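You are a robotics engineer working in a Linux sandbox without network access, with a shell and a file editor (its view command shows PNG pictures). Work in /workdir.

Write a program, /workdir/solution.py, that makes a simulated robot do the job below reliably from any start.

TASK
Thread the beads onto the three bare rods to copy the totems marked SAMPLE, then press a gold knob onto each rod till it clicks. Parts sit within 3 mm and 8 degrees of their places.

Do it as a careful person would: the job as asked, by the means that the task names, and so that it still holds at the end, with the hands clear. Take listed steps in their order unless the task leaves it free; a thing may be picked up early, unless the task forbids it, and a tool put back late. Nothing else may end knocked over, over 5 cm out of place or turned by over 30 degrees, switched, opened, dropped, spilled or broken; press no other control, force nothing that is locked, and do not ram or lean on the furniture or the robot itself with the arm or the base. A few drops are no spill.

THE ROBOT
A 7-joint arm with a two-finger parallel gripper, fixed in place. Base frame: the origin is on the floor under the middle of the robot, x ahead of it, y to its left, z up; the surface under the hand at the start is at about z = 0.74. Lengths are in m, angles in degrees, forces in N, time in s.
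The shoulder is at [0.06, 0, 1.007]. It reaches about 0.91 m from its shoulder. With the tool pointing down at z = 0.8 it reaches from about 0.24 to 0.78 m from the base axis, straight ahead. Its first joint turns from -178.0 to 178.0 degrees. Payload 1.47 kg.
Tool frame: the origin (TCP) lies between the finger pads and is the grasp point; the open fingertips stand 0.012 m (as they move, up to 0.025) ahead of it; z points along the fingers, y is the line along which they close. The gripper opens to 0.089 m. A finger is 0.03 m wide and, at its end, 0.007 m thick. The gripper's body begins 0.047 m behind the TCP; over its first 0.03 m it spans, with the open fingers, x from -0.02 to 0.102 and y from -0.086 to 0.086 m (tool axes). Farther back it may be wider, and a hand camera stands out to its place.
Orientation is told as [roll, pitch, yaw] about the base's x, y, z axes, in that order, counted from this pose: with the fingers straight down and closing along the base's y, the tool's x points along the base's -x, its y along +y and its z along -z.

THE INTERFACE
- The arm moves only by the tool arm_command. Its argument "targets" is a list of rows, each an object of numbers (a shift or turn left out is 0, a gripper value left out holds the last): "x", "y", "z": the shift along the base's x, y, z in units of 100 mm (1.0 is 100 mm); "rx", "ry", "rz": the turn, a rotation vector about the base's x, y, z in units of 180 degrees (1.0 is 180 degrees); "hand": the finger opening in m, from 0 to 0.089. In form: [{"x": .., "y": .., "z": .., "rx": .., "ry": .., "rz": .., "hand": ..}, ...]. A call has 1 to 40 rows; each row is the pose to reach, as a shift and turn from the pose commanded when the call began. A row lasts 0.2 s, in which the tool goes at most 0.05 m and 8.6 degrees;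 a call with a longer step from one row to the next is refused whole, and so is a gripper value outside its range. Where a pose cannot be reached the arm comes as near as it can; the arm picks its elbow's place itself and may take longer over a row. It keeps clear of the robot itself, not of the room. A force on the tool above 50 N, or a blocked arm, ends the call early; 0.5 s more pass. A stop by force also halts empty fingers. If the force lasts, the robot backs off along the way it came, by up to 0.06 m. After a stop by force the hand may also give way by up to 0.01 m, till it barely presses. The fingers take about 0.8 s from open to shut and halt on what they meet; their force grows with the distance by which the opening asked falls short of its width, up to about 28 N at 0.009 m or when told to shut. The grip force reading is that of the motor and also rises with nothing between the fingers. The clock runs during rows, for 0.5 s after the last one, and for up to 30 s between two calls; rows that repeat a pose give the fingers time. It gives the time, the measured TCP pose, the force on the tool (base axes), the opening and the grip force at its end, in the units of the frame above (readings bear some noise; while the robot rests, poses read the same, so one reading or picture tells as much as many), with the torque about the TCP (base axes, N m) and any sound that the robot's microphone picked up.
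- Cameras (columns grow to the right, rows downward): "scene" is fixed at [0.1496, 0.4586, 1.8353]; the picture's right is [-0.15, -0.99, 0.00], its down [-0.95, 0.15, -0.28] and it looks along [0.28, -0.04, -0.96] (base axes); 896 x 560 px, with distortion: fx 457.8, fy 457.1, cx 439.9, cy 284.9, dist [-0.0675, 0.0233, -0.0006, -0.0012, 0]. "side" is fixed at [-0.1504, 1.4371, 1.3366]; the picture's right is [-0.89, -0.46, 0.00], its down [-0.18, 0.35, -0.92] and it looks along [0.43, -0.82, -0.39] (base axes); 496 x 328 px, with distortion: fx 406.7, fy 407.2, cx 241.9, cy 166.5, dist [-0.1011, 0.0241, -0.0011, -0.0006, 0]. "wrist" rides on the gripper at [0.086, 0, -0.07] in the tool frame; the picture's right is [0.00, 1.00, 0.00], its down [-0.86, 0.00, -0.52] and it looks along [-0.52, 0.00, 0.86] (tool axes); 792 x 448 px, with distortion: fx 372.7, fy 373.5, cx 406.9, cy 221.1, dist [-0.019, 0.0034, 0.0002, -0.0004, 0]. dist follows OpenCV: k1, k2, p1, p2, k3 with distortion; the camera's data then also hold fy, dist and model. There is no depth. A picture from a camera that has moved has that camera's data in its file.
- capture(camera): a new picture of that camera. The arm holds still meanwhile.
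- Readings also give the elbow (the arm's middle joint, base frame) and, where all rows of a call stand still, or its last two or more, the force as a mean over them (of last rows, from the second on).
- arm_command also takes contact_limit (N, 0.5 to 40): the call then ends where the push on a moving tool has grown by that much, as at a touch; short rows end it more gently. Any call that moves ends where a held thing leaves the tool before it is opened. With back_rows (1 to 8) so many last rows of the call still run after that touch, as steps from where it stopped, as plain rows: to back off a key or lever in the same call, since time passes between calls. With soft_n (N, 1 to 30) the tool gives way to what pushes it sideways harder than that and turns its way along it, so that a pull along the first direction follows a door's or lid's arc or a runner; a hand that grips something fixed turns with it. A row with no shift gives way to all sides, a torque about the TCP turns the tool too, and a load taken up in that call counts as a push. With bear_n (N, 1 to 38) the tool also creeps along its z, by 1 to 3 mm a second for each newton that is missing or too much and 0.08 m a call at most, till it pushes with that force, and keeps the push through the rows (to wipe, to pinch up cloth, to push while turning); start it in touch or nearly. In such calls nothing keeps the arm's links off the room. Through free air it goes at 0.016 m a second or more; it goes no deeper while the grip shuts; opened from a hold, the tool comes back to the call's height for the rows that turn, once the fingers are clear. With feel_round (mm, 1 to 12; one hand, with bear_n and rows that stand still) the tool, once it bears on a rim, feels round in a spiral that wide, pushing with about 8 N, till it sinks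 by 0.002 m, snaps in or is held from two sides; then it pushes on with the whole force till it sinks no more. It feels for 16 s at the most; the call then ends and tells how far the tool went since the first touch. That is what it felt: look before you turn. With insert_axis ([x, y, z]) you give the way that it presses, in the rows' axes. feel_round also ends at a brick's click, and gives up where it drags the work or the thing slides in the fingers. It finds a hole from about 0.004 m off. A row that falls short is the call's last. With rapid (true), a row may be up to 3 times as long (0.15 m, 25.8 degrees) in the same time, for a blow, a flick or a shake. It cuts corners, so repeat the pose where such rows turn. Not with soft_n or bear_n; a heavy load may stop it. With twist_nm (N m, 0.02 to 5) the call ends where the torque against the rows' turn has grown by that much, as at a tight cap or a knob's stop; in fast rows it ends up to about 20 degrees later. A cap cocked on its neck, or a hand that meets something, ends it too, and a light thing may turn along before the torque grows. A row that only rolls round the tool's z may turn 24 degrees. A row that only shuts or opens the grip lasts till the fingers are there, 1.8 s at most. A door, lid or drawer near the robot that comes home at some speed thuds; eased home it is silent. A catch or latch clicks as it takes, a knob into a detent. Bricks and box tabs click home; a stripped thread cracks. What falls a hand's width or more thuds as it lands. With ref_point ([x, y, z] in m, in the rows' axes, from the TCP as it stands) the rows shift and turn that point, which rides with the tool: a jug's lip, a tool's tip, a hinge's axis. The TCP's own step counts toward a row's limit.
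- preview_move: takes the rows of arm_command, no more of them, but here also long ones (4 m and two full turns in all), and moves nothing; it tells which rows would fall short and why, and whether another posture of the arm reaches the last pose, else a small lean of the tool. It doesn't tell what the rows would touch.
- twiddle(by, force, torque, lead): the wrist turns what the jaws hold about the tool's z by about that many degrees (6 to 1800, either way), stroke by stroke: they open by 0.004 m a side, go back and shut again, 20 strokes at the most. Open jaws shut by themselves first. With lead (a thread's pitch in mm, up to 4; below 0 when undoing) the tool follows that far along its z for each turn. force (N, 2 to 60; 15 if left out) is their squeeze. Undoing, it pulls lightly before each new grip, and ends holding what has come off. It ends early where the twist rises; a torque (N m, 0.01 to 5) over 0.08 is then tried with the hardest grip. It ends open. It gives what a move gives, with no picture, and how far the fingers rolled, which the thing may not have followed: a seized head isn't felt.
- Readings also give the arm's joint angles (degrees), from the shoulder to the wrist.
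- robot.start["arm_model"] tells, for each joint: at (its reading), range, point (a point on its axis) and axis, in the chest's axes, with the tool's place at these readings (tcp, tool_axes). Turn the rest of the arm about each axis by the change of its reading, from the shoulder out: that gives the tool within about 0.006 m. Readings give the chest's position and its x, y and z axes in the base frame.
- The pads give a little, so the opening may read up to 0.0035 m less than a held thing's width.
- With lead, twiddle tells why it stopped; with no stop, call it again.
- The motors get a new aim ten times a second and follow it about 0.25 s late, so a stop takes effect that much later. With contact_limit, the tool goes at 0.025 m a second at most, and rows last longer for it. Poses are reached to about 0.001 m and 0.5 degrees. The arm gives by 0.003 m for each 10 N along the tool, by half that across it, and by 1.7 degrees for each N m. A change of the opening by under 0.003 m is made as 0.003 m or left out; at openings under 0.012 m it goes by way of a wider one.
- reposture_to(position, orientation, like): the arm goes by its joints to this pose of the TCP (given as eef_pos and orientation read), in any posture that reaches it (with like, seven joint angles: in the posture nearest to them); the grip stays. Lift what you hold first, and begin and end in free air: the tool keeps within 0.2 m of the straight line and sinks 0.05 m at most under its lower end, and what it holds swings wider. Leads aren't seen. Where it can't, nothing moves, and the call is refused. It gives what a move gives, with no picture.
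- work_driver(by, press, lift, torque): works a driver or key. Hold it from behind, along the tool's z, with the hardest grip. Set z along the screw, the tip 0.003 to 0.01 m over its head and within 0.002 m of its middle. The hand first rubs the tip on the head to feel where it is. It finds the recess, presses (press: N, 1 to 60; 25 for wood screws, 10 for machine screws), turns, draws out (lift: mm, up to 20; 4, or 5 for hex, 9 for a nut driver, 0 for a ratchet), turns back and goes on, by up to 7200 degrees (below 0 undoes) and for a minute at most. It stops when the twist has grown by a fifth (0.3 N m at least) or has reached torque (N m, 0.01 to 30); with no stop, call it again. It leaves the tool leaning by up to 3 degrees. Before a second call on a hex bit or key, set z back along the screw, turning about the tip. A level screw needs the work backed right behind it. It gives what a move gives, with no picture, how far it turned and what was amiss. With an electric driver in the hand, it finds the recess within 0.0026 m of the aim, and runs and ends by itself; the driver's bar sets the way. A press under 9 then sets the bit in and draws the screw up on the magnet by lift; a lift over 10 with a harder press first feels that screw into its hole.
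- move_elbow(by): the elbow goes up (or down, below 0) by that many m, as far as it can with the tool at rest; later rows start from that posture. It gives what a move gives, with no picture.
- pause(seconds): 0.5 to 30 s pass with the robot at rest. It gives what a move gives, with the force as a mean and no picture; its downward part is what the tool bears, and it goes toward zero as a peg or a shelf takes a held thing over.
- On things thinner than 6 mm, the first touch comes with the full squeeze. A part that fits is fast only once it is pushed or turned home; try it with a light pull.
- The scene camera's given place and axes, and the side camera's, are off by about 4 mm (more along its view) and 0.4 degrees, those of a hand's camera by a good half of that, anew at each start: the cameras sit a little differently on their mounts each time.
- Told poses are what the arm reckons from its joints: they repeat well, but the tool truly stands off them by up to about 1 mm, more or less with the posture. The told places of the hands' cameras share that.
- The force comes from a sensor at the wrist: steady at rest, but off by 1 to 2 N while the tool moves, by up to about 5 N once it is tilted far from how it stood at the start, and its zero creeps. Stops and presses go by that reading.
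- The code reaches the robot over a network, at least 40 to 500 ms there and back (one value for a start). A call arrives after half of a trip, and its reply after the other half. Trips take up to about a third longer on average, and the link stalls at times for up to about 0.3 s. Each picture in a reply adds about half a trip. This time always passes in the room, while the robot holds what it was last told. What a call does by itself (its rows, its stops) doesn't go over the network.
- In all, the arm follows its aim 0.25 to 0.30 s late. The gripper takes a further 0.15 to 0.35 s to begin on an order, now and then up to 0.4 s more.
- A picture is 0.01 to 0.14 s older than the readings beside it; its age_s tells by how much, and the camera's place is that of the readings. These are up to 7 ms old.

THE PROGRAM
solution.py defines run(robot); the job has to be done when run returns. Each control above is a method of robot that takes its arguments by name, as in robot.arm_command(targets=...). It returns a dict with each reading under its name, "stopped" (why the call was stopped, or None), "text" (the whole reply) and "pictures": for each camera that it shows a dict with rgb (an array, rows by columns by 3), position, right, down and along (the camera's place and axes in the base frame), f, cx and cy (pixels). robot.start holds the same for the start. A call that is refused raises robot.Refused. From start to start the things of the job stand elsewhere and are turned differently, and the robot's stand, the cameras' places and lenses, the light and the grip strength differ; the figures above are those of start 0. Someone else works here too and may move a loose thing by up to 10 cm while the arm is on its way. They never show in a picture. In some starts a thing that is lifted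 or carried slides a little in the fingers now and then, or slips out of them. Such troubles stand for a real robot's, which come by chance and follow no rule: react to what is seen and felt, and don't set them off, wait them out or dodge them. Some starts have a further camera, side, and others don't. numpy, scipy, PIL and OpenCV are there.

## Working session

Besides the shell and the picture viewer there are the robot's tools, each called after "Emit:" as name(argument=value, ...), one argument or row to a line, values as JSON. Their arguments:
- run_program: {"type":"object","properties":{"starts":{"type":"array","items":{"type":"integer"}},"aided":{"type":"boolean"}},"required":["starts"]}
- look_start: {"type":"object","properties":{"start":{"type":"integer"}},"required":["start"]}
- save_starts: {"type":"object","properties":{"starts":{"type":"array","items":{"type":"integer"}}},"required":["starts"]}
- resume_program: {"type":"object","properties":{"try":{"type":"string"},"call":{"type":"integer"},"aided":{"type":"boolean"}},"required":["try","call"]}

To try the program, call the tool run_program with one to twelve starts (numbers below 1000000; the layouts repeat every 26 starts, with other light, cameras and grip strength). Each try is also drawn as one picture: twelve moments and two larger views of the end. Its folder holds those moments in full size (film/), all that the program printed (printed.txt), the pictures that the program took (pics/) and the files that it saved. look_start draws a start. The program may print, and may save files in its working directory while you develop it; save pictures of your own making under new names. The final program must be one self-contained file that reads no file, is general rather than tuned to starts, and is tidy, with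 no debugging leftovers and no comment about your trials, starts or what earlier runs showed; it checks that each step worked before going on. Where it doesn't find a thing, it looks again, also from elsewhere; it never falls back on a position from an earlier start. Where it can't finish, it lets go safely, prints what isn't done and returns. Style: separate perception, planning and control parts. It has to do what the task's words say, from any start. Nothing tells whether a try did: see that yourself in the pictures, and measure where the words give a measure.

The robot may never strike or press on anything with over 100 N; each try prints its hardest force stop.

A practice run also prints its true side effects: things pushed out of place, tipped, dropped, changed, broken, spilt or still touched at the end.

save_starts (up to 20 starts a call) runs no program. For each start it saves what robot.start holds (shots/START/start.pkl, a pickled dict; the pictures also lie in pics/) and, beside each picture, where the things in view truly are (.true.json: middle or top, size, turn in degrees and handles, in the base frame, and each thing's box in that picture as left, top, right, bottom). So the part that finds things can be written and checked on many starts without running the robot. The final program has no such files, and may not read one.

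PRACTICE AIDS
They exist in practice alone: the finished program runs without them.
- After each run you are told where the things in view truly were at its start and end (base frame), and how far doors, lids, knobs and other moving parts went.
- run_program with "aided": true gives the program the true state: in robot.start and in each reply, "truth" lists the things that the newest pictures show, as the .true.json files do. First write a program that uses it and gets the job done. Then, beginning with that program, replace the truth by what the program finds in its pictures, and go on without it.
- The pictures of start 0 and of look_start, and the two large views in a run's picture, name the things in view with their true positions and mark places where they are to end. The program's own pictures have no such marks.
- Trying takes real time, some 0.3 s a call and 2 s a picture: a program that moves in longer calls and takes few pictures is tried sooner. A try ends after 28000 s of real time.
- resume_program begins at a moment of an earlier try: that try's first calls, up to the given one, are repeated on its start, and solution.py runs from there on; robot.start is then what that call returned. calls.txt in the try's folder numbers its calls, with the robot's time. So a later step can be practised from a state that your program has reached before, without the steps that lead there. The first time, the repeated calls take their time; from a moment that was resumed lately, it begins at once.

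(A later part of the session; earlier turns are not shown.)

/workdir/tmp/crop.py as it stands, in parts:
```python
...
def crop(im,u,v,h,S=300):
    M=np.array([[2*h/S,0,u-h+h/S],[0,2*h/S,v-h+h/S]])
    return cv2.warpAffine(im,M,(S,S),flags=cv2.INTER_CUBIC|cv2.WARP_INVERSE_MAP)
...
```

View /workdir/tmp/ends031.png

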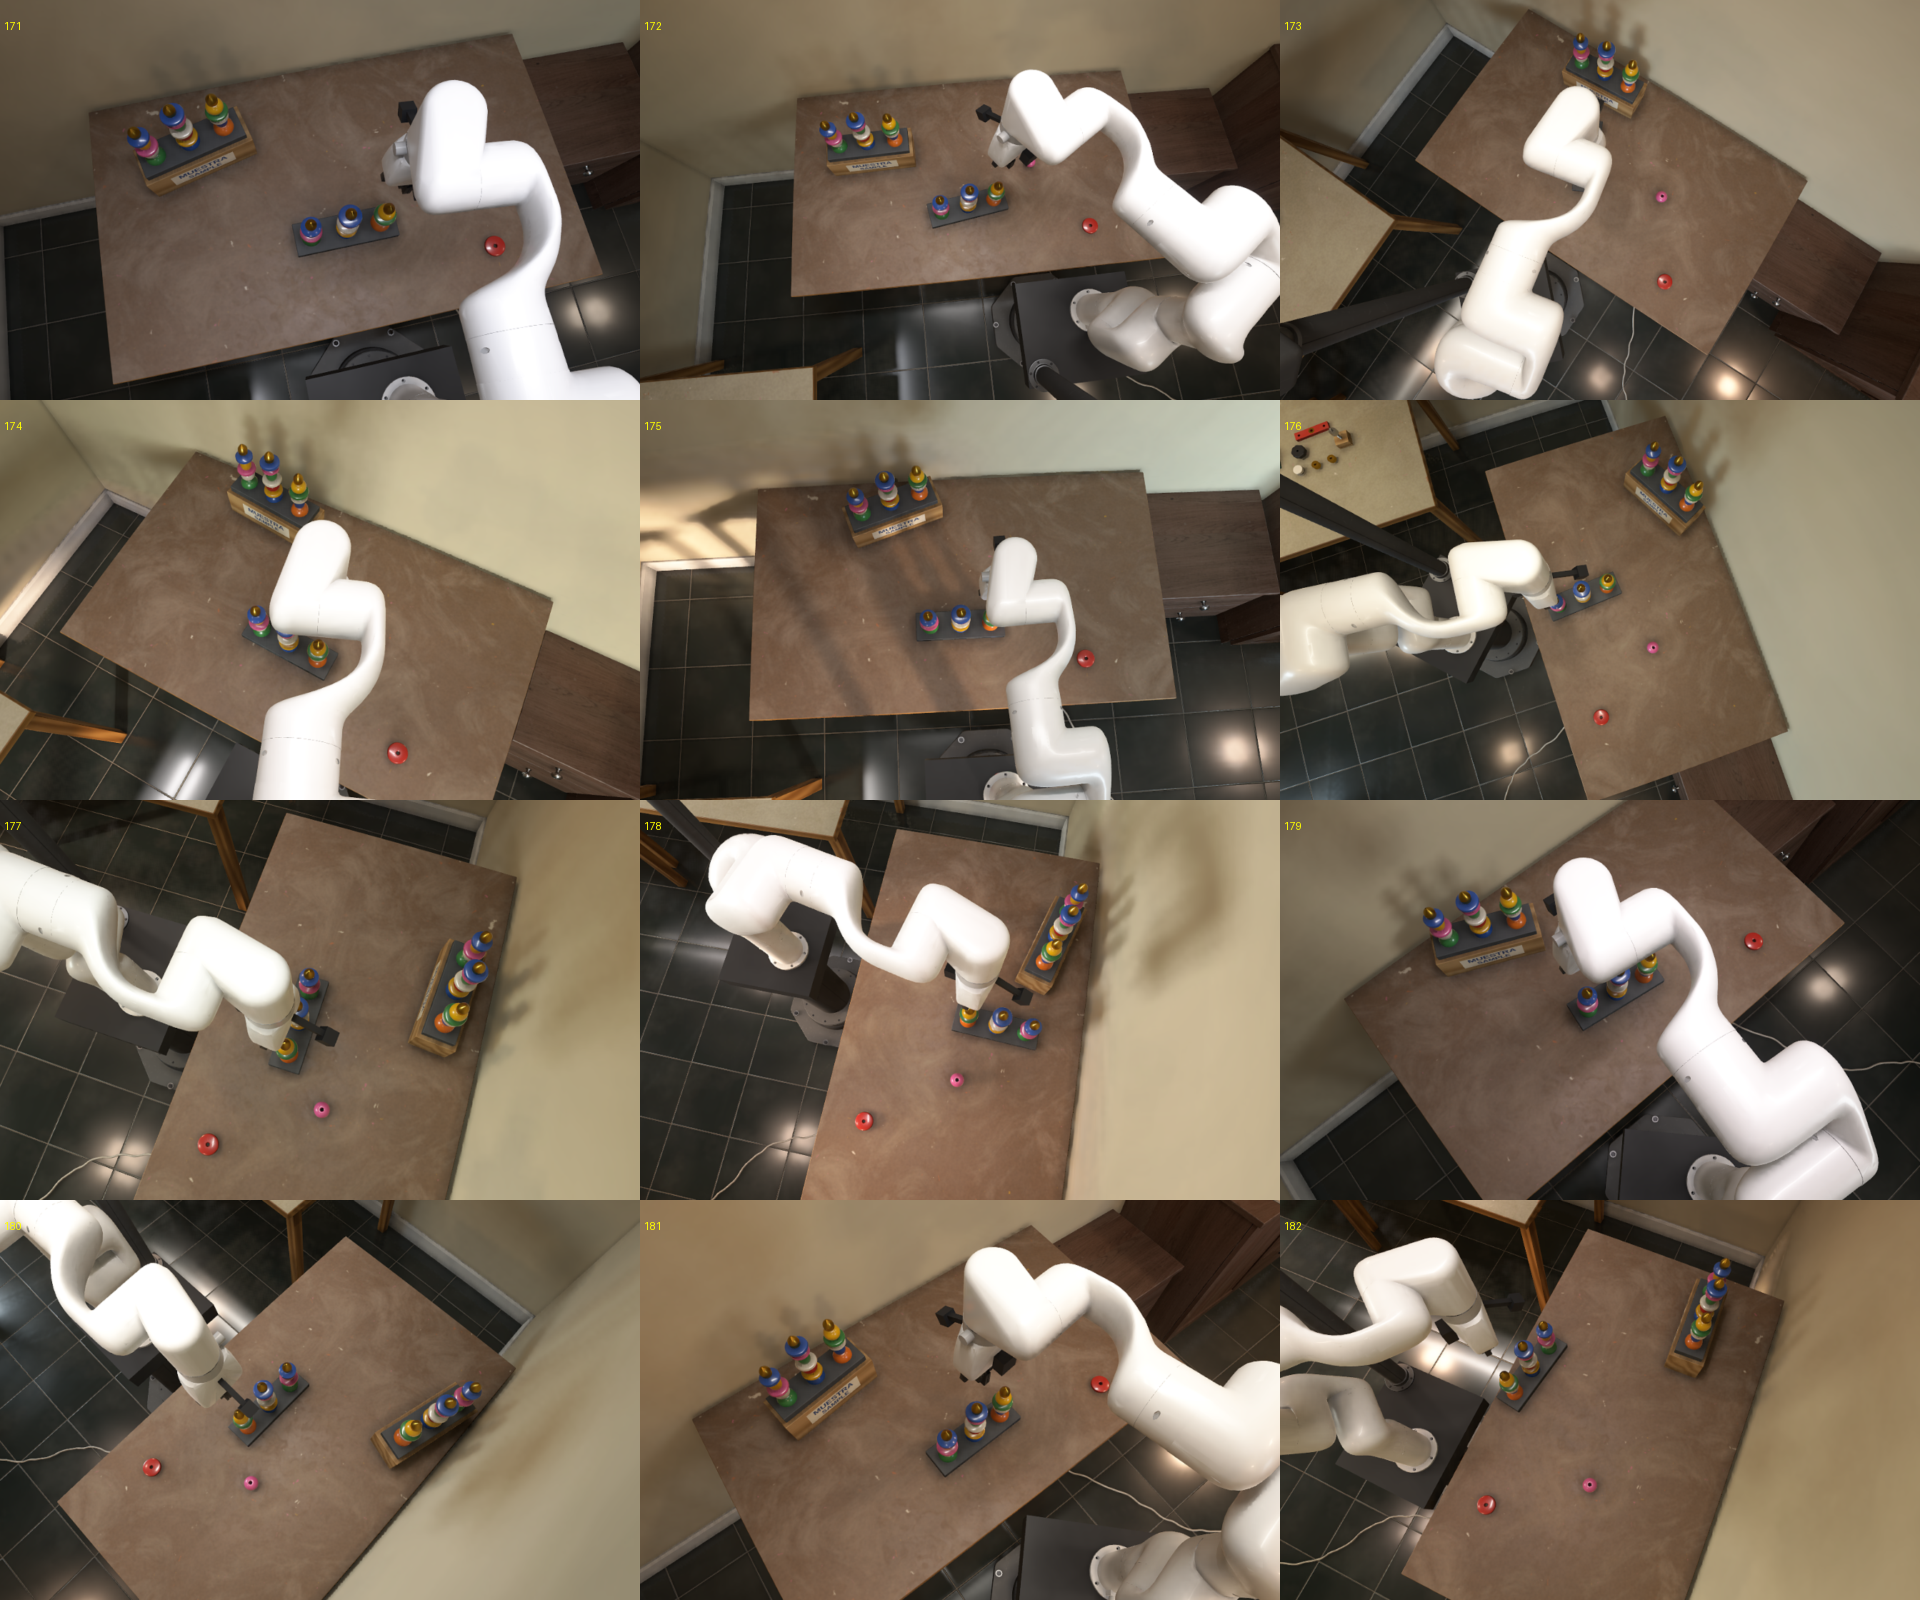

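```bash
cd /workdir && python3 - <<'E'
from PIL import Image, ImageDraw
import glob, json, numpy as np
W=Image.new('RGB',(6*330,4*187*1+0))
W=Image.new('RGB',(4*480,3*300))
for i,s in enumerate(range(171,183)):
    im=Image.open(f'runs/031_start{s}/film.png').convert('RGB').crop((640,600,1280,1000)).resize((480,300))
    ImageDraw.Draw(im).text((4,20),str(s),fill='white'); W.paste(im,(480*(i%4),300*(i//4)))
W.save('tmp/ends031w.png')
for s in range(171,183):
    L=[l.split() for l in open(f'runs/031_start{s}/calls.txt')]
    pics=sorted(glob.glob(f'runs/031_start{s}/pics/*_wrist.json'))[1:]
    seq='';n=0;k=0;out=[]
    for l in L:
        if l[3]=='capture':
            out.append((n,k)); k+=1; n=0
        elif l[3]=='arm_command': n+=1
    print(s,len(pics),k,' '.join(str(n) for n,_ in out))
E
```

```text
171 121 121 2 1 1 1 1 1 1 2 2 2 2 1 1 1 5 9 1 1 1 5 10 1 1 1 5 9 1 1 1 5 9 1 1 1 5 10 1 1 1 5 9 1 1 1 5 9 1 1 1 5 11 1 1 1 5 10 1 1 1 5 10 1 1 1 5 9 1 1 1 5 9 1 1 1 5 10 1 1 1 5 10 1 1 1 5 10 1 1 1 5 9 1 1 1 5 9 1 2 1 1 10 1 1 5 12 9 1 1 10 1 1 5 10 9 1 1 10 1 1 5 10
172 130 130 2 1 1 1 1 1 1 2 2 2 2 1 1 1 5 9 1 1 1 5 10 1 1 1 5 9 1 1 1 5 9 1 1 1 5 9 1 1 1 5 1 10 1 1 1 5 10 1 1 1 5 9 1 1 1 5 9 1 1 1 5 9 1 1 1 5 10 1 1 1 5 10 1 1 1 5 9 1 1 1 5 11 2 1 1 1 5 9 1 1 1 5 9 1 1 1 5 10 1 1 1 10 1 1 5 9 9 1 1 10 1 1 7 1 1 10 1 1 7 1 1 1 5 27 10 9 1 1 5 10
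173 118 118 2 1 1 1 1 1 1 2 2 2 2 1 1 1 5 11 1 1 1 5 9 1 1 1 5 10 1 1 1 5 9 1 1 1 5 10 1 1 1 5 10 1 1 1 5 10 1 1 1 5 9 1 1 1 5 10 1 1 1 5 9 1 1 1 5 10 1 1 1 5 9 1 1 1 5 9 1 1 1 5 9 1 1 1 5 9 1 1 1 5 10 1 1 1 5 10 1 1 1 5 12 11 2 1 1 10 1 1 5 10 10 1 1 10 1 1 5 11
174 116 116 2 1 1 1 1 1 1 2 2 2 2 2 2 1 1 1 5 10 1 1 1 5 9 1 1 1 5 9 1 1 1 5 11 1 1 1 5 10 1 1 1 5 10 1 1 1 5 10 1 1 1 5 9 1 1 1 5 9 1 1 1 5 11 1 1 1 5 10 1 1 1 5 11 1 1 1 5 10 1 1 1 5 9 1 1 1 5 10 1 1 1 5 10 1 1 1 5 9 1 1 1 5 10 9 1 1 5 11 9 1 1 10 1 1 5 11
175 118 118 2 1 1 1 1 1 1 2 2 2 2 1 1 1 3 1 1 1 5 10 1 1 1 5 9 1 1 1 5 9 1 1 1 5 9 1 1 1 5 9 1 1 1 5 9 1 1 1 5 9 1 1 1 5 9 1 1 1 5 9 1 1 1 5 9 1 1 1 5 9 1 1 1 5 9 1 1 1 5 9 1 1 1 5 10 1 1 1 5 9 1 1 1 5 9 1 1 1 5 9 1 1 1 5 10 9 1 1 5 10 9 1 1 10 1 1 5 10
176 121 121 2 1 1 1 1 1 1 2 2 2 2 1 1 1 5 9 1 1 1 5 10 1 1 1 5 9 1 1 1 5 10 1 1 1 5 9 1 1 1 5 9 1 1 1 2 1 1 5 9 1 1 1 5 9 1 1 1 5 9 1 1 1 5 9 1 1 1 5 10 1 1 1 5 10 1 1 1 8 1 1 1 5 10 1 1 1 5 11 1 1 1 5 10 1 1 1 5 10 1 1 1 5 10 1 1 1 5 10 9 1 1 5 10 9 1 1 10 1 1 5 11
177 124 124 2 1 1 1 1 1 1 2 2 2 2 1 1 1 5 9 1 1 1 5 10 1 1 1 3 1 1 1 5 9 1 1 1 5 9 1 1 1 5 9 1 1 1 5 9 1 1 1 5 11 1 1 1 5 10 1 1 1 5 9 1 1 1 5 9 1 1 1 5 10 1 1 1 5 9 1 1 1 5 9 1 1 1 5 9 1 1 1 5 9 1 1 1 5 9 1 1 1 5 10 1 1 1 10 1 1 5 10 9 1 1 10 1 1 5 11 9 1 1 10 1 1 5 11
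178 125 125 2 1 1 1 1 1 1 2 2 2 2 2 1 1 1 5 9 1 1 1 5 9 1 1 1 3 1 1 1 5 8 1 1 1 5 9 1 1 1 5 10 1 1 1 5 9 1 1 1 5 9 1 1 1 5 9 1 1 1 5 10 1 1 1 5 9 1 1 1 5 9 1 1 1 5 9 1 1 1 5 10 1 1 1 5 9 1 1 1 5 9 1 1 1 5 10 1 1 1 5 9 1 1 1 5 12 11 1 1 7 1 1 10 1 1 5 10 11 1 1 10 1 1 5 10
179 117 117 2 1 1 1 1 1 1 2 2 2 2 1 1 1 5 9 1 1 1 5 10 1 1 1 5 10 1 1 1 5 9 1 1 1 5 10 1 1 1 5 9 1 1 1 5 9 1 1 1 5 9 1 1 1 5 9 1 1 1 5 9 1 1 1 5 10 1 1 1 5 10 1 1 1 5 9 1 1 1 5 9 1 1 1 5 9 1 1 1 5 9 1 1 1 5 9 1 1 1 5 11 9 1 1 10 1 1 5 10 9 1 1 10 1 1 5 10
180 119 119 2 1 1 1 1 1 1 2 2 2 2 1 1 1 3 1 1 1 5 9 1 1 1 5 9 2 1 1 1 5 9 1 1 1 5 10 1 1 1 5 10 1 1 1 5 9 1 1 1 5 10 1 1 1 5 9 1 1 1 5 10 1 1 1 5 9 1 1 1 5 9 1 1 1 5 10 1 1 1 5 9 1 1 1 5 9 1 1 1 5 9 1 1 1 5 9 1 1 1 5 11 1 1 1 5 13 9 1 1 5 11 9 1 1 10 1 1 5 10
181 114 114 2 1 1 1 1 1 1 2 2 2 2 1 1 1 5 9 1 1 1 5 9 1 1 1 5 9 1 1 1 5 9 1 1 1 5 9 1 1 1 5 9 1 1 1 5 10 1 1 1 5 11 1 1 1 5 9 1 1 1 5 9 1 1 1 5 10 1 1 1 5 9 1 1 1 5 10 1 1 1 5 12 1 1 1 5 10 1 1 1 5 9 1 1 1 5 10 1 1 1 5 10 9 1 1 5 10 9 1 1 10 1 1 5 10
182 121 121 2 1 1 1 1 1 1 2 2 2 2 1 1 2 1 1 5 10 1 1 1 5 9 1 1 1 5 9 1 1 1 5 9 1 1 1 5 9 1 1 1 5 10 1 1 1 5 9 1 1 1 5 9 1 1 1 5 9 1 1 1 5 9 1 1 1 5 9 1 1 1 5 10 1 1 1 5 9 1 1 1 5 2 9 2 1 1 1 5 9 1 1 1 5 9 1 1 1 5 9 1 1 1 5 10 9 1 1 6 1 1 10 1 1 5 10 9 1 1 5 10
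```

View /workdir/tmp/ends031w.png

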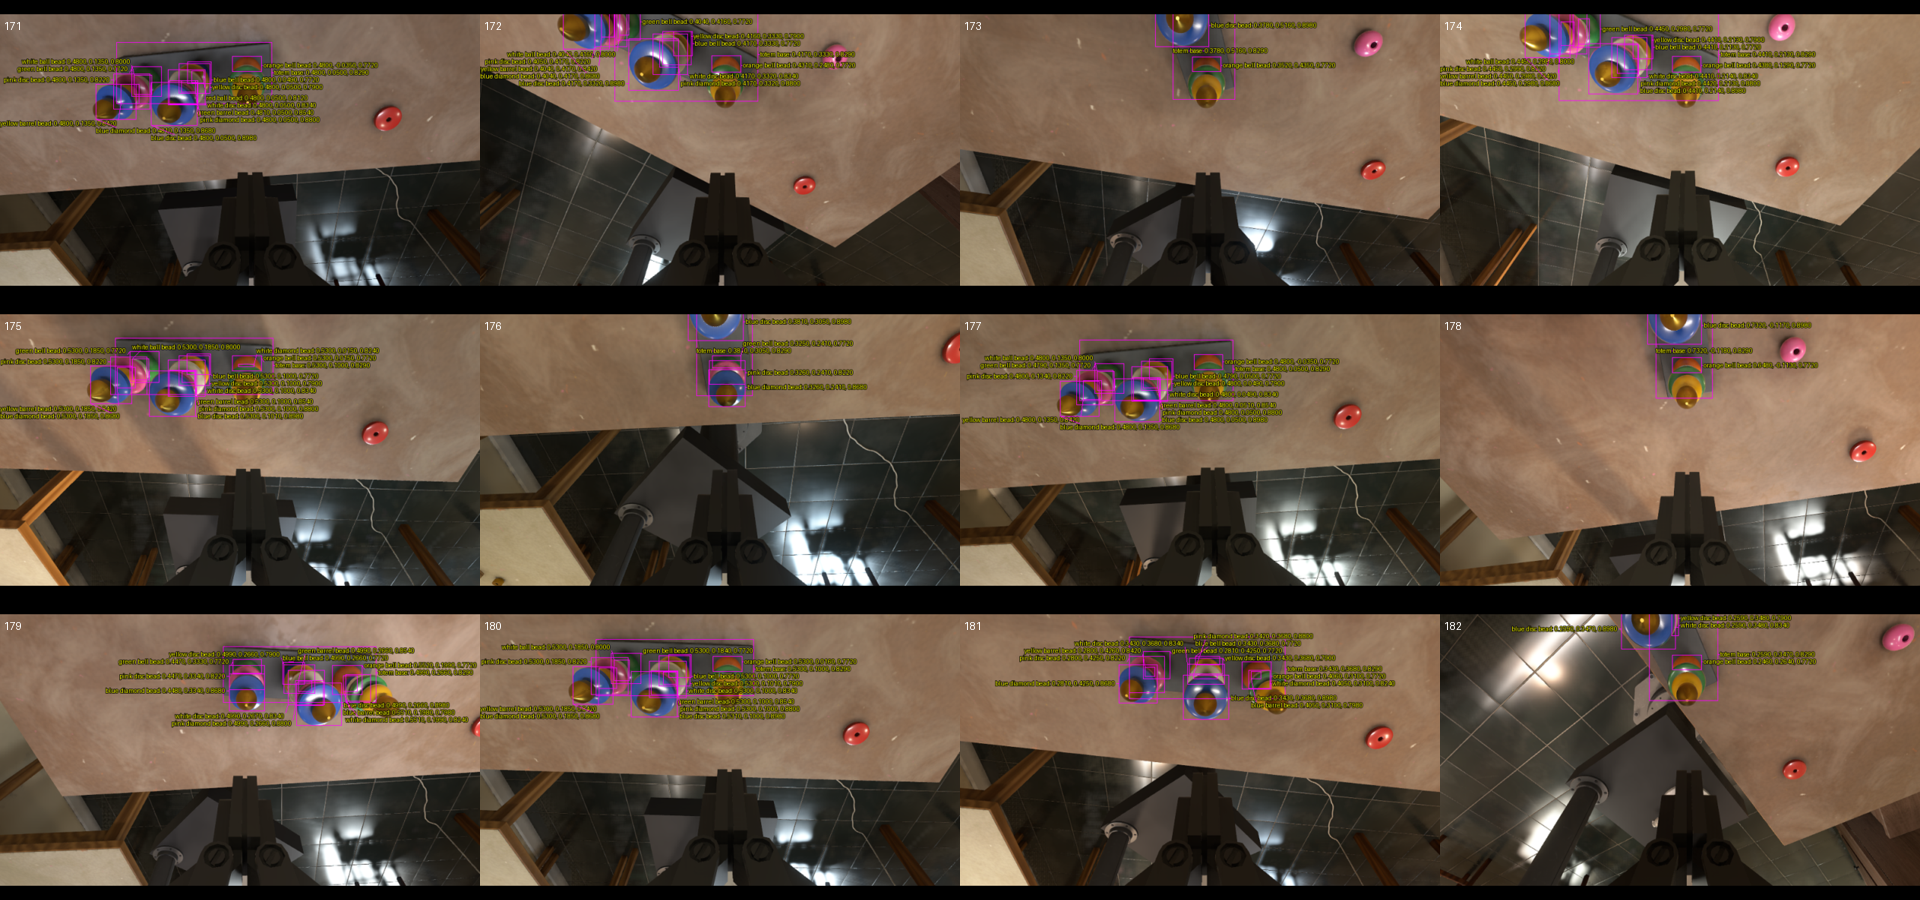

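```bash
cd /workdir && cat > tmp/odd.py <<'E'
from PIL import Image, ImageDraw
import glob, sys
def counts(s):
    n=0;out=[]
    for l in map(str.split,open(f'runs/031_start{s}/calls.txt')):
        if l[3]=='capture': out.append(n); n=0
        elif l[3]=='arm_command': n+=1
    return out
def find(s,pat):
    c=counts(s); pat=list(map(int,pat.split()))
    return [i for i in range(len(c)) if c[i:i+len(pat)]==pat][0]
def sheet(name,rows):
    W=Image.new('RGB',(6*320,181*len(rows)))
    for r,(s,pat,off) in enumerate(rows):
        pics=sorted(glob.glob(f'runs/031_start{s}/pics/*_wrist.png'))[1:]; i=find(s,pat)+off; c=counts(s)
        for k in range(6):
            if i+k<len(pics):
                im=Image.open(pics[i+k]).convert('RGB').resize((320,181)); ImageDraw.Draw(im).text((3,3),f'{s} p{i+k} after {c[i+k]}',fill='yellow'); W.paste(im,(320*k,181*r))
    W.save(name)
sheet('tmp/odd1.png',[(175,'1 1 1 3 1',0),(177,'1 1 1 3 1',0),(178,'1 1 1 3 1',0),(180,'1 1 1 3 1',0),(176,'1 1 1 2 1 1 5',0),(176,'1 1 1 8',0),(171,'1 2 1 1 10',-1),(182,'2 1 1 2 1 1 5',1)])
sheet('tmp/odd2.png',[(172,'5 1 10',-2),(172,'5 11 2',-2),(172,'1 1 10 1 1 7',0),(172,'7 1 1 10 1 1 7',1),(172,'7 1 1 1 5 27',1),(178,'1 1 7',0),(180,'5 9 2',-2),(182,'5 2 9 2',-1),(182,'1 1 6',0)])
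E
python3 tmp/odd.py
```

```text
(no output)
```

View /workdir/tmp/odd1.png

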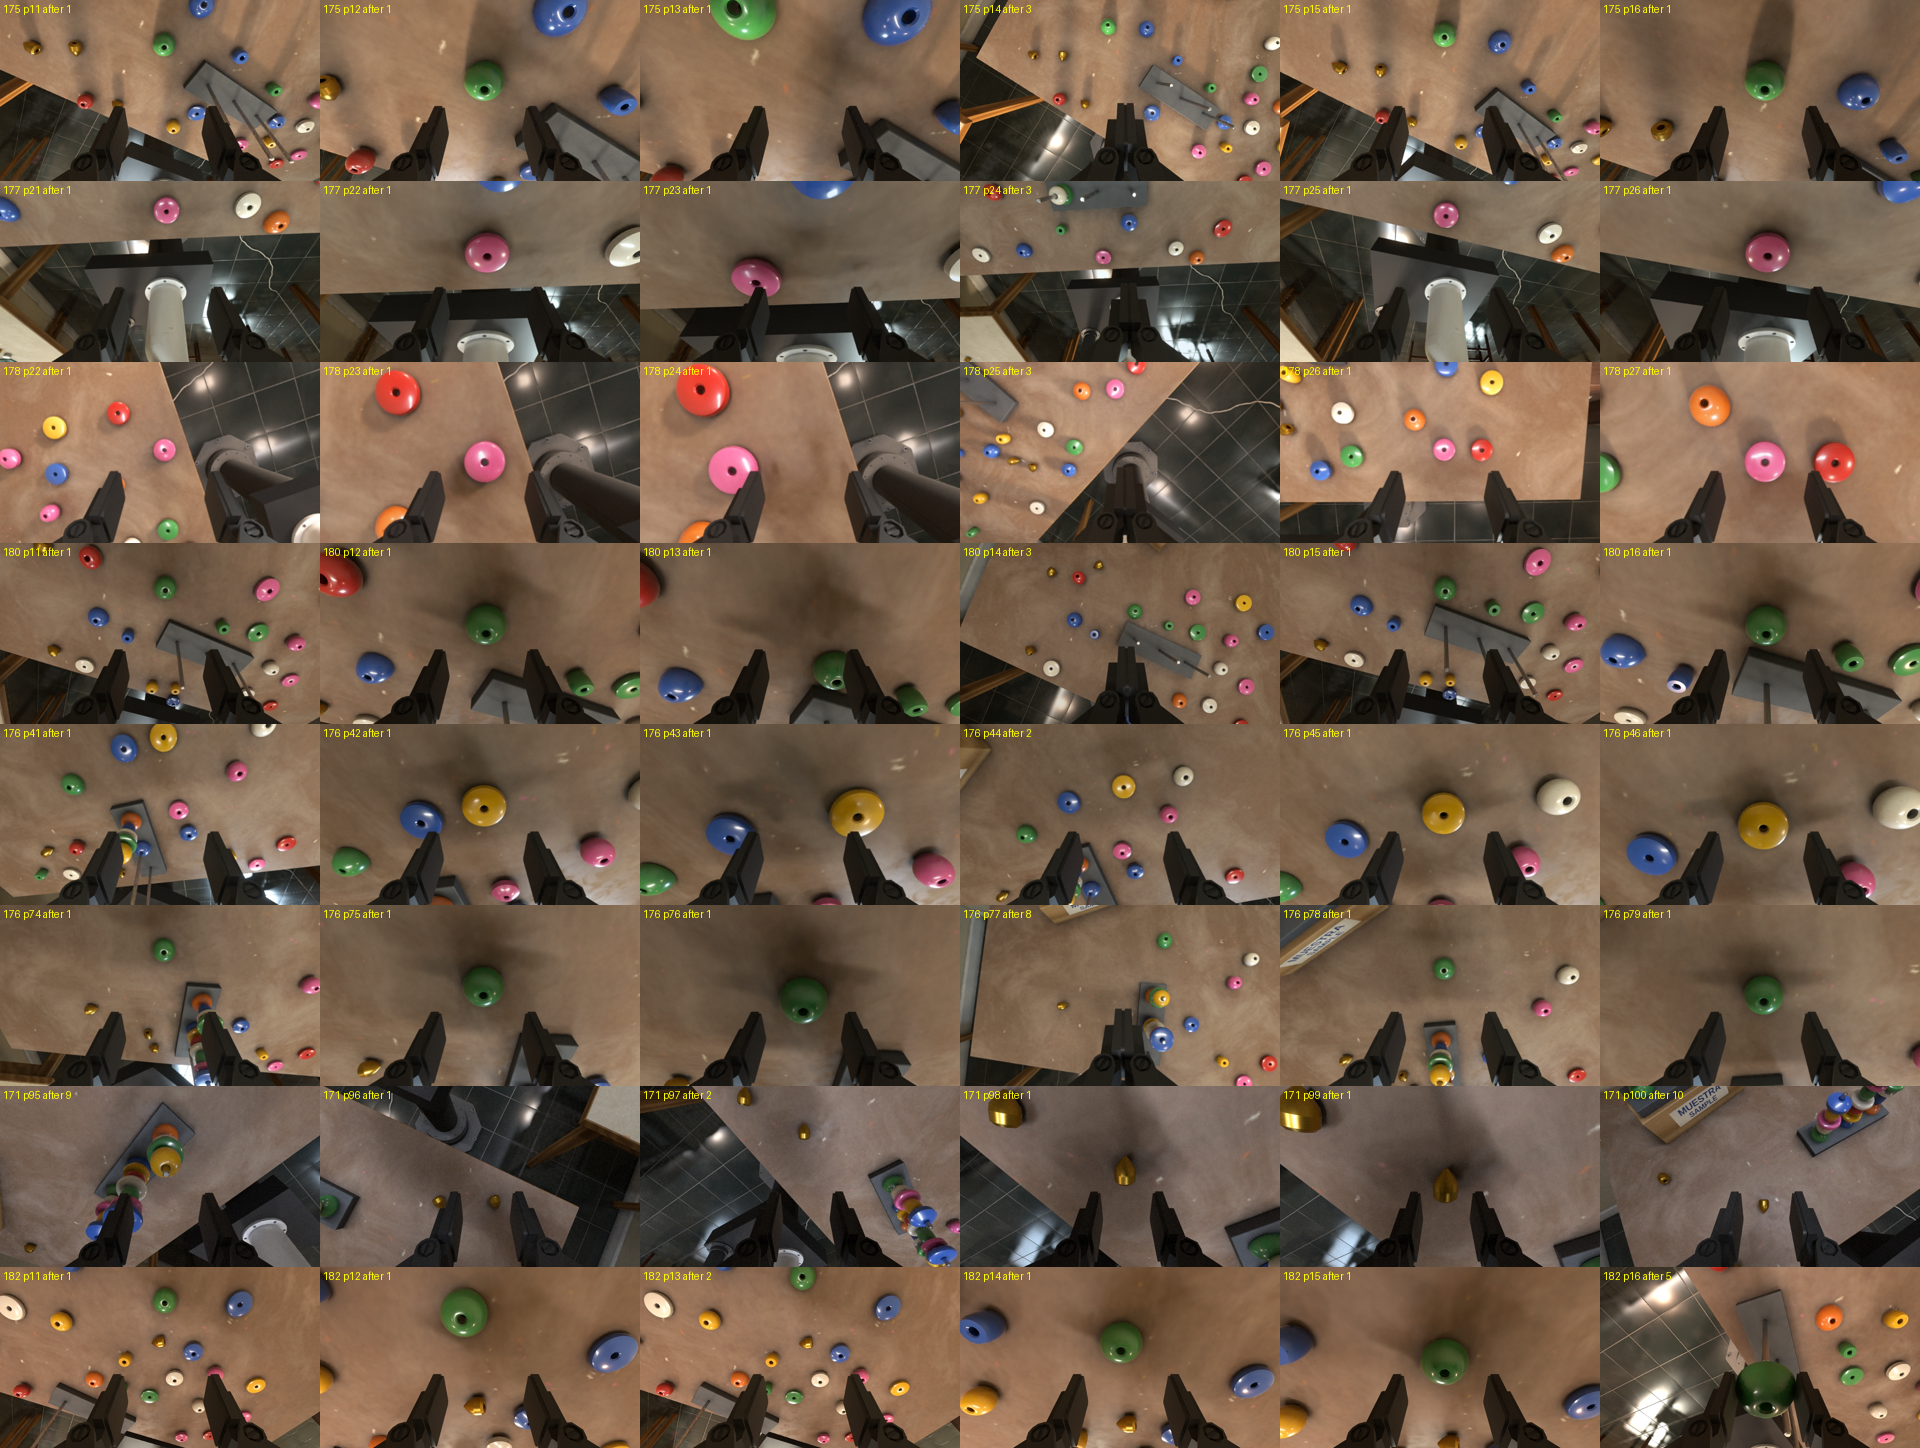

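View /workdir/tmp/odd2.png

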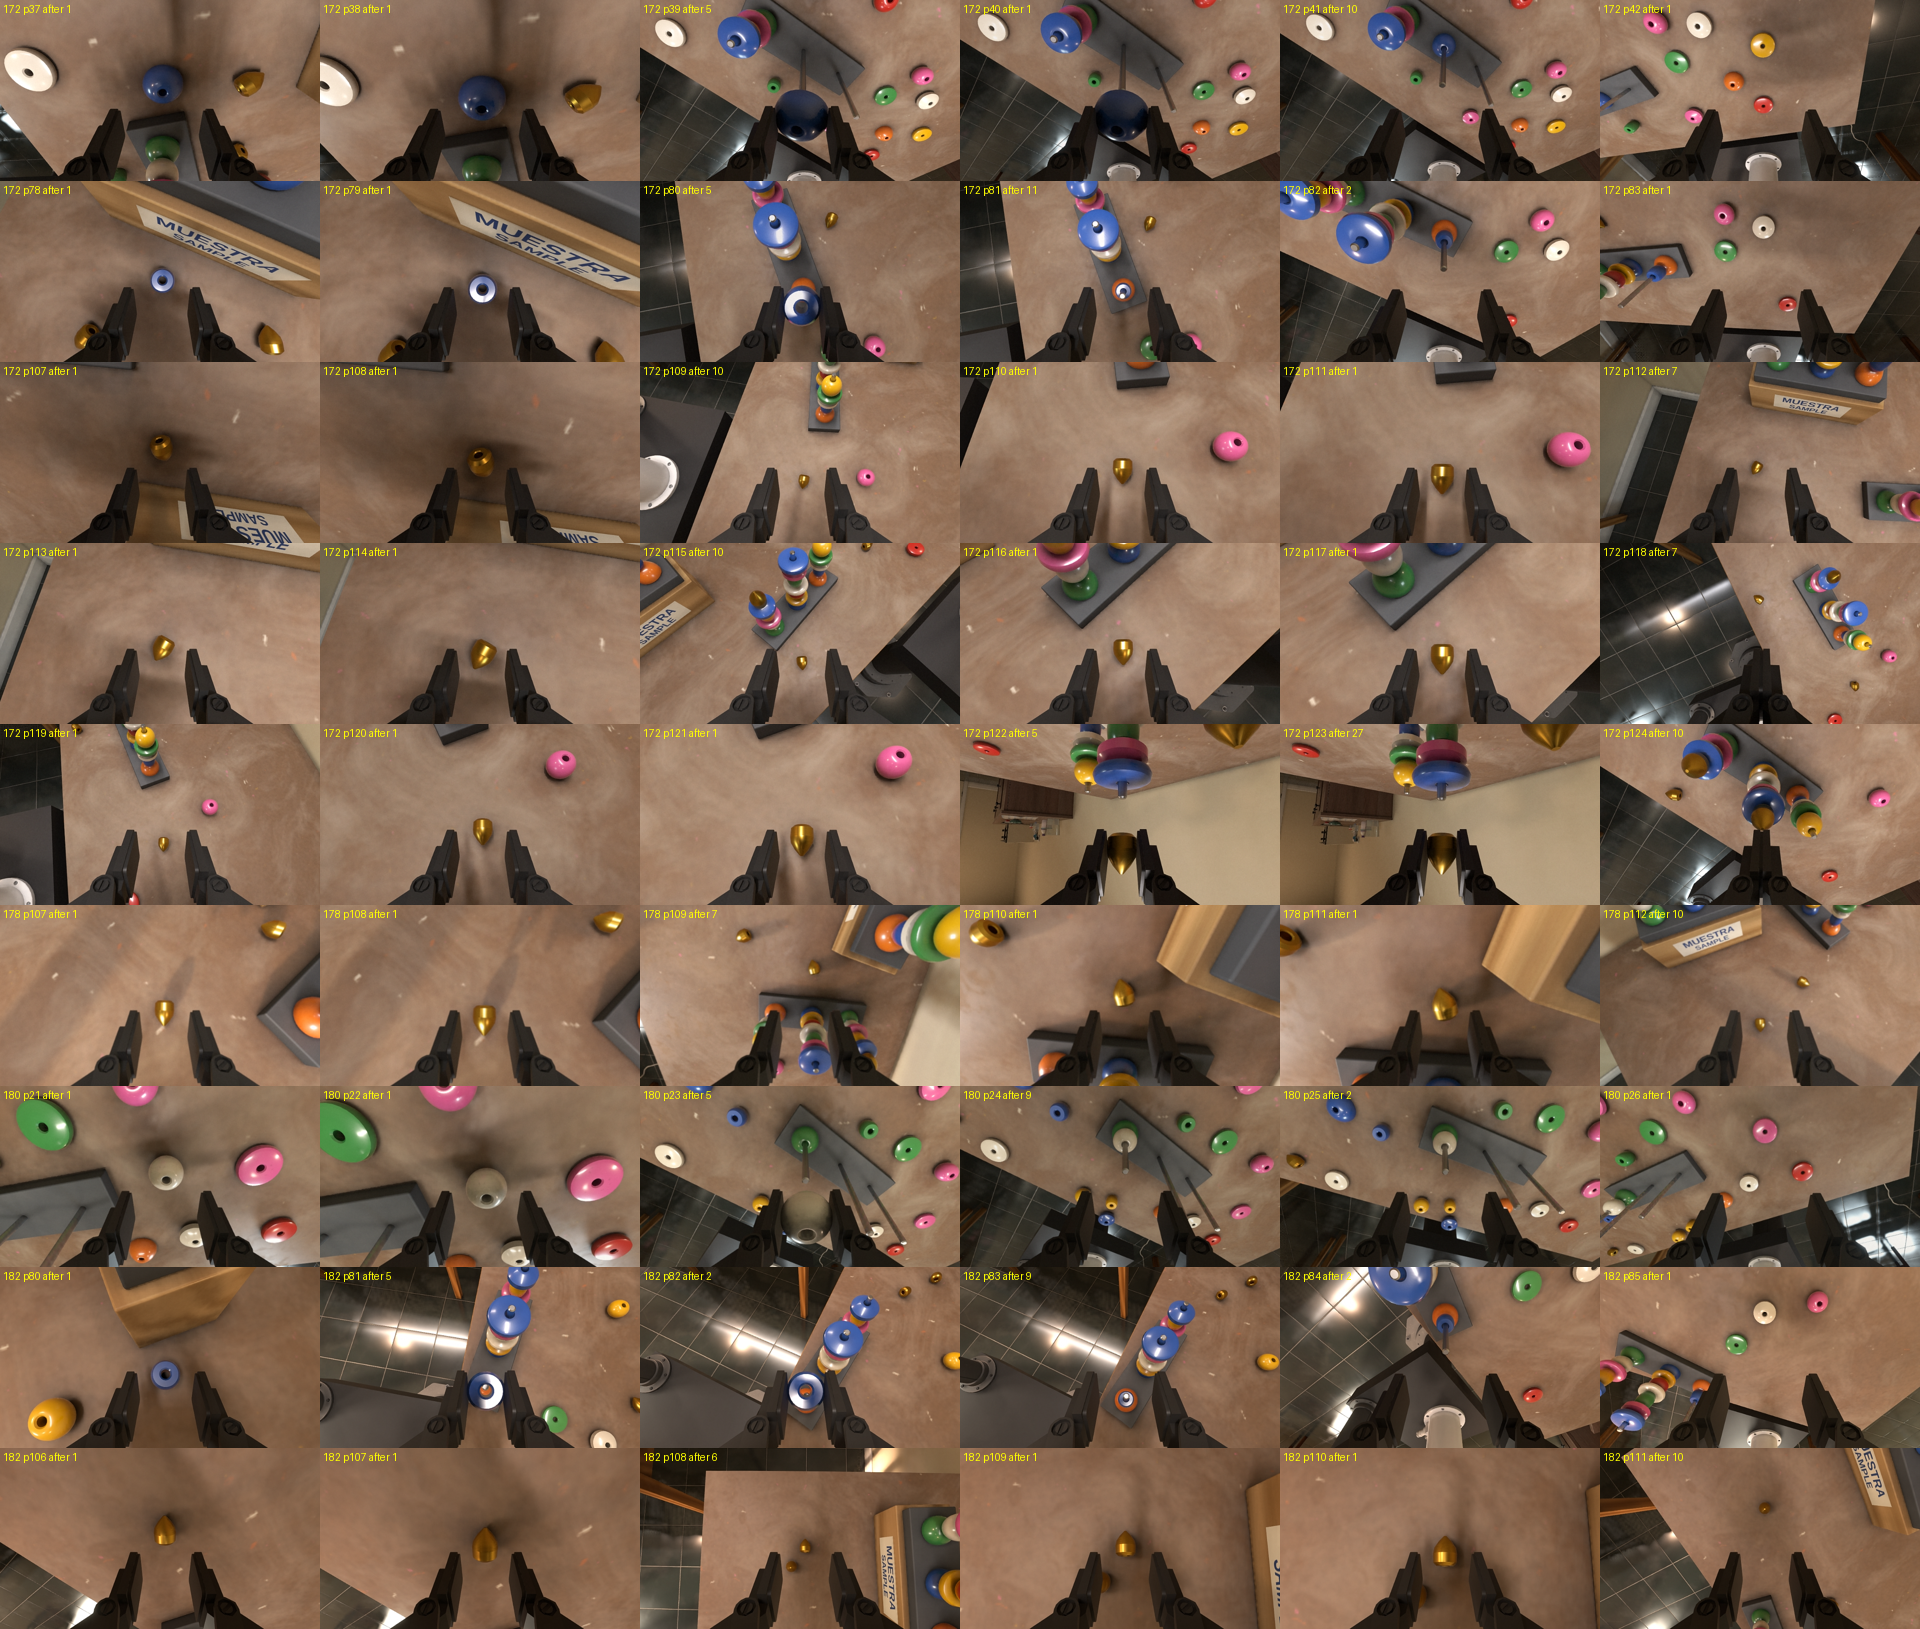

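```bash
cd /workdir && cp solution.py tmp/final_031.py && cmp solution.py runs/031_start171/solution.py && python3 - <<'E'
for s,ps in ((176,[76]),(172,[111,117]),(178,[108]),(182,[107]),(171,[96])):
    L=[l.split() for l in open(f'runs/031_start{s}/calls.txt')]
    caps=[i for i,l in enumerate(L) if l[3]=='capture']
    for p in ps:
        print(s,p,' | '.join(f"{l[0]} {l[1]} {l[3][:3]}" for l in L[caps[p]:caps[p+1]+1]))
E
```

```text
176 76 311 460.7 cap | 312 463.3 arm | 313 465.4 arm | 314 466.9 arm | 315 469.0 arm | 316 470.8 arm | 317 472.3 arm | 318 475.2 arm | 319 476.4 arm | 320 476.6 cap
172 111 485 789.0 cap | 486 791.8 arm | 487 793.4 arm | 488 795.0 arm | 489 796.9 arm | 490 798.6 arm | 491 800.1 arm | 492 806.4 arm | 493 806.7 cap
172 117 512 848.9 cap | 513 851.7 arm | 514 853.1 arm | 515 854.6 arm | 516 856.2 arm | 517 857.8 arm | 518 862.6 arm | 519 864.5 rep | 520 865.7 arm | 521 866.0 cap
178 108 465 720.7 cap | 466 723.4 arm | 467 724.9 arm | 468 726.4 arm | 469 728.2 arm | 470 730.0 arm | 471 731.5 arm | 472 735.6 arm | 473 735.8 cap
182 107 463 626.5 cap | 464 629.0 arm | 465 630.4 arm | 466 631.7 arm | 467 633.1 arm | 468 634.5 arm | 469 638.1 arm | 470 638.2 cap
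171 96 419 571.4 cap | 420 573.1 arm | 421 579.7 arm | 422 579.7 cap
```

```bash
cd /workdir && cat > solution.py <<'E'
def run(robot):
    print({k: robot.start.get(k) for k in ("stopped", "heard", "gripper_width", "grip_force", "eef_pos", "ft_force")})
E
```

```text
(no output)
```

Emit:
resume_program(
  try="031_start172",
  call=489,
)

```text
start 172: the program ran to its end; ended at 797 s after 0 calls; force stops 0; side effects: none; picture: runs/033_start172/film.png
truly, at the start (base frame, m): totem base middle [0.417, 0.333, 0.829], turned -81.0 degrees; green bell bead middle [0.288, 0.423, 0.752], turned -78.0 degrees; white ball bead middle [0.571, -0.061, 0.756], turned -89.0 degrees; pink disc bead middle [0.543, 0.212, 0.746], turned -179.0 degrees; yellow barrel bead middle [0.254, 0.275, 0.754], turned 75.0 degrees; blue diamond bead middle [0.253, 0.052, 0.752], turned 92.0 degrees; blue bell bead middle [0.413, 0.507, 0.752], turned -175.0 degrees; yellow disc bead middle [0.467, -0.077, 0.746], turned -74.0 degrees; red ball bead middle [0.572, 0.291, 0.756], turned -81.0 degrees; white disc bead middle [0.268, 0.538, 0.746], turned 171.0 degrees; green barrel bead middle [0.317, 0.327, 0.754], turned 177.0 degrees; pink diamond bead middle [0.319, 0.14, 0.752], turned 14.0 degrees; blue disc bead middle [0.69, 0.226, 0.746], turned -161.0 degrees; orange bell bead middle [0.396, 0.007, 0.752], turned 120.0 degrees; blue barrel bead middle [0.521, 0.655, 0.754], turned -143.0 degrees; white diamond bead middle [0.529, 0.034, 0.752], turned 109.0 degrees
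truly, at the end (base frame, m): totem base middle [0.417, 0.333, 0.829], turned -81.0 degrees; green bell bead middle [0.404, 0.416, 0.772], turned -93.0 degrees; white ball bead middle [0.404, 0.416, 0.8], turned -29.0 degrees; pink disc bead middle [0.405, 0.417, 0.822], turned -153.0 degrees; yellow barrel bead middle [0.404, 0.417, 0.842], turned 70.0 degrees; blue diamond bead middle [0.404, 0.417, 0.868], turned 128.0 degrees; blue bell bead middle [0.417, 0.333, 0.772], turned 136.0 degrees; yellow disc bead middle [0.416, 0.333, 0.79], turned -13.0 degrees; red ball bead middle [0.417, 0.332, 0.812], turned -68.0 degrees; white disc bead middle [0.417, 0.332, 0.834], turned 143.0 degrees; green barrel bead middle [0.417, 0.333, 0.854], turned 121.0 degrees; pink diamond bead middle [0.417, 0.332, 0.88], turned 30.0 degrees; blue disc bead middle [0.417, 0.332, 0.898], turned -139.0 degrees; orange bell bead middle [0.431, 0.248, 0.772], turned 84.0 degrees; blue barrel bead middle [0.431, 0.248, 0.798], turned -96.0 degrees; white diamond bead middle [0.43, 0.249, 0.824], turned 57.0 degrees
{'stopped': 'stopped in row 5: the held thing left the tool; the commanded pose is now the measured one', 'heard': 'thud', 'gripper_width': 0.0, 'grip_force': 20.4, 'eef_pos': [0.413, 0.0379, 0.9822], 'ft_force': [0.1, 0.1, 0.4]}
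```

Emit:
resume_program(
  try="031_start172",
  call=515,
)

```text
start 172: the program ran to its end; ended at 855 s after 0 calls; force stops 0; side effects: totem knob is still touched; picture: runs/034_start172/film.png
truly, at the start (base frame, m): totem base middle [0.417, 0.333, 0.829], turned -81.0 degrees; green bell bead middle [0.288, 0.423, 0.752], turned -78.0 degrees; white ball bead middle [0.571, -0.061, 0.756], turned -89.0 degrees; pink disc bead middle [0.543, 0.212, 0.746], turned -179.0 degrees; yellow barrel bead middle [0.254, 0.275, 0.754], turned 75.0 degrees; blue diamond bead middle [0.253, 0.052, 0.752], turned 92.0 degrees; blue bell bead middle [0.413, 0.507, 0.752], turned -175.0 degrees; yellow disc bead middle [0.467, -0.077, 0.746], turned -74.0 degrees; red ball bead middle [0.572, 0.291, 0.756], turned -81.0 degrees; white disc bead middle [0.268, 0.538, 0.746], turned 171.0 degrees; green barrel bead middle [0.317, 0.327, 0.754], turned 177.0 degrees; pink diamond bead middle [0.319, 0.14, 0.752], turned 14.0 degrees; blue disc bead middle [0.69, 0.226, 0.746], turned -161.0 degrees; orange bell bead middle [0.396, 0.007, 0.752], turned 120.0 degrees; blue barrel bead middle [0.521, 0.655, 0.754], turned -143.0 degrees; white diamond bead middle [0.529, 0.034, 0.752], turned 109.0 degrees
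truly, at the end (base frame, m): totem base middle [0.417, 0.333, 0.829], turned -81.0 degrees; green bell bead middle [0.404, 0.416, 0.772], turned -93.0 degrees; white ball bead middle [0.404, 0.416, 0.8], turned -29.0 degrees; pink disc bead middle [0.405, 0.417, 0.822], turned -153.0 degrees; yellow barrel bead middle [0.404, 0.417, 0.842], turned 70.0 degrees; blue diamond bead middle [0.404, 0.417, 0.868], turned 128.0 degrees; blue bell bead middle [0.417, 0.333, 0.772], turned 136.0 degrees; yellow disc bead middle [0.416, 0.333, 0.79], turned -13.0 degrees; red ball bead middle [0.417, 0.332, 0.812], turned -68.0 degrees; white disc bead middle [0.417, 0.332, 0.834], turned 143.0 degrees; green barrel bead middle [0.417, 0.333, 0.854], turned 121.0 degrees; pink diamond bead middle [0.417, 0.332, 0.88], turned 30.0 degrees; blue disc bead middle [0.417, 0.332, 0.898], turned -139.0 degrees; orange bell bead middle [0.431, 0.248, 0.772], turned 84.0 degrees; blue barrel bead middle [0.431, 0.248, 0.798], turned -96.0 degrees; white diamond bead middle [0.43, 0.249, 0.824], turned 57.0 degrees
{'stopped': None, 'heard': None, 'gripper_width': 0.0248, 'grip_force': 25.0, 'eef_pos': [0.2672, 0.4473, 0.8281], 'ft_force': [0.0, -0.6, -0.6]}
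```

Emit:
resume_program(
  try="031_start176",
  call=315,
)

```text
start 176: the program ran to its end; ended at 469 s after 0 calls; force stops 0; side effects: none; picture: runs/035_start176/film.png
truly, at the start (base frame, m): totem base middle [0.381, 0.305, 0.829], turned 49.0 degrees; green bell bead middle [0.435, 0.517, 0.752], turned 87.0 degrees; white ball bead middle [0.746, 0.281, 0.756], turned -52.0 degrees; pink disc bead middle [0.51, -0.027, 0.746], turned 122.0 degrees; yellow barrel bead middle [0.493, 0.079, 0.754], turned 114.0 degrees; blue diamond bead middle [0.483, 0.228, 0.752], turned 129.0 degrees; blue bell bead middle [0.329, 0.488, 0.752], turned -74.0 degrees; yellow disc bead middle [0.626, 0.411, 0.746], turned -136.0 degrees; red ball bead middle [0.268, 0.446, 0.756], turned -42.0 degrees; white disc bead middle [0.133, 0.422, 0.746], turned 131.0 degrees; green barrel bead middle [0.089, 0.499, 0.754], turned 141.0 degrees; pink diamond bead middle [0.522, 0.292, 0.752], turned 98.0 degrees; blue disc bead middle [0.566, 0.461, 0.746], turned -45.0 degrees; orange bell bead middle [0.6, 0.129, 0.752], turned 1.0 degrees; blue barrel bead middle [0.226, 0.573, 0.754], turned -79.0 degrees; white diamond bead middle [0.393, 0.085, 0.752], turned -118.0 degrees
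truly, at the end (base frame, m): totem base middle [0.381, 0.305, 0.829], turned 49.0 degrees; green bell bead middle [0.57, 0.485, 0.752], turned 57.0 degrees; white ball bead middle [0.746, 0.281, 0.756], turned -52.0 degrees; pink disc bead middle [0.51, -0.027, 0.746], turned 122.0 degrees; yellow barrel bead middle [0.493, 0.079, 0.754], turned 114.0 degrees; blue diamond bead middle [0.483, 0.228, 0.752], turned 129.0 degrees; blue bell bead middle [0.38, 0.305, 0.772], turned -91.0 degrees; yellow disc bead middle [0.381, 0.304, 0.79], turned -123.0 degrees; red ball bead middle [0.38, 0.305, 0.812], turned -60.0 degrees; white disc bead middle [0.381, 0.304, 0.834], turned 96.0 degrees; green barrel bead middle [0.381, 0.305, 0.854], turned 101.0 degrees; pink diamond bead middle [0.38, 0.305, 0.88], turned 109.0 degrees; blue disc bead middle [0.381, 0.305, 0.898], turned -43.0 degrees; orange bell bead middle [0.437, 0.369, 0.772], turned 34.0 degrees; blue barrel bead middle [0.437, 0.369, 0.798], turned -101.0 degrees; white diamond bead middle [0.437, 0.369, 0.824], turned -86.0 degrees
{'stopped': 'stopped in row 6: the held thing left the tool; the commanded pose is now the measured one', 'heard': 'thud', 'gripper_width': 0.0, 'grip_force': 9.0, 'eef_pos': [0.4334, 0.5104, 0.9897], 'ft_force': [0.2, 0.3, -0.6]}
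```

Emit:
resume_program(
  try="031_start178",
  call=469,
)

```text
start 178: the program ran to its end; ended at 728 s after 0 calls; force stops 0; side effects: none; picture: runs/036_start178/film.png
truly, at the start (base frame, m): totem base middle [0.732, -0.118, 0.829], turned -3.0 degrees; green bell bead middle [0.496, -0.074, 0.752], turned 6.0 degrees; white ball bead middle [0.805, -0.285, 0.756], turned 20.0 degrees; pink disc bead middle [0.347, -0.337, 0.746], turned 91.0 degrees; yellow barrel bead middle [0.583, -0.032, 0.754], turned 116.0 degrees; blue diamond bead middle [0.373, -0.079, 0.752], turned 14.0 degrees; blue bell bead middle [0.596, 0.037, 0.752], turned 34.0 degrees; yellow disc bead middle [0.564, -0.469, 0.746], turned -56.0 degrees; red ball bead middle [0.65, 0.205, 0.756], turned -58.0 degrees; white disc bead middle [0.372, 0.122, 0.746], turned -22.0 degrees; green barrel bead middle [0.501, 0.378, 0.754], turned 24.0 degrees; pink diamond bead middle [0.688, -0.439, 0.752], turned 152.0 degrees; blue disc bead middle [0.603, -0.37, 0.746], turned -45.0 degrees; orange bell bead middle [0.485, -0.297, 0.752], turned 20.0 degrees; blue barrel bead middle [0.675, 0.113, 0.754], turned 51.0 degrees; white diamond bead middle [0.501, -0.14, 0.752], turned 3.0 degrees
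truly, at the end (base frame, m): totem base middle [0.732, -0.118, 0.829], turned -3.0 degrees; green bell bead middle [0.818, -0.121, 0.772], turned -82.0 degrees; white ball bead middle [0.817, -0.122, 0.8], turned 15.0 degrees; pink disc bead middle [0.817, -0.122, 0.822], turned 28.0 degrees; yellow barrel bead middle [0.817, -0.121, 0.842], turned 155.0 degrees; blue diamond bead middle [0.818, -0.122, 0.868], turned 79.0 degrees; blue bell bead middle [0.732, -0.118, 0.772], turned 27.0 degrees; yellow disc bead middle [0.732, -0.118, 0.79], turned -24.0 degrees; red ball bead middle [0.732, -0.118, 0.812], turned -86.0 degrees; white disc bead middle [0.732, -0.118, 0.834], turned 21.0 degrees; green barrel bead middle [0.733, -0.117, 0.854], turned -23.0 degrees; pink diamond bead middle [0.732, -0.118, 0.88], turned 176.0 degrees; blue disc bead middle [0.732, -0.117, 0.898], turned -21.0 degrees; orange bell bead middle [0.648, -0.113, 0.772], turned 19.0 degrees; blue barrel bead middle [0.647, -0.113, 0.798], turned 47.0 degrees; white diamond bead middle [0.648, -0.113, 0.824], turned -21.0 degrees
{'stopped': 'stopped in row 6: the held thing left the tool; the commanded pose is now the measured one', 'heard': 'thud', 'gripper_width': 0.0, 'grip_force': 22.7, 'eef_pos': [0.4966, -0.0135, 1.0207], 'ft_force': [-0.1, 1.2, -1.1]}
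```

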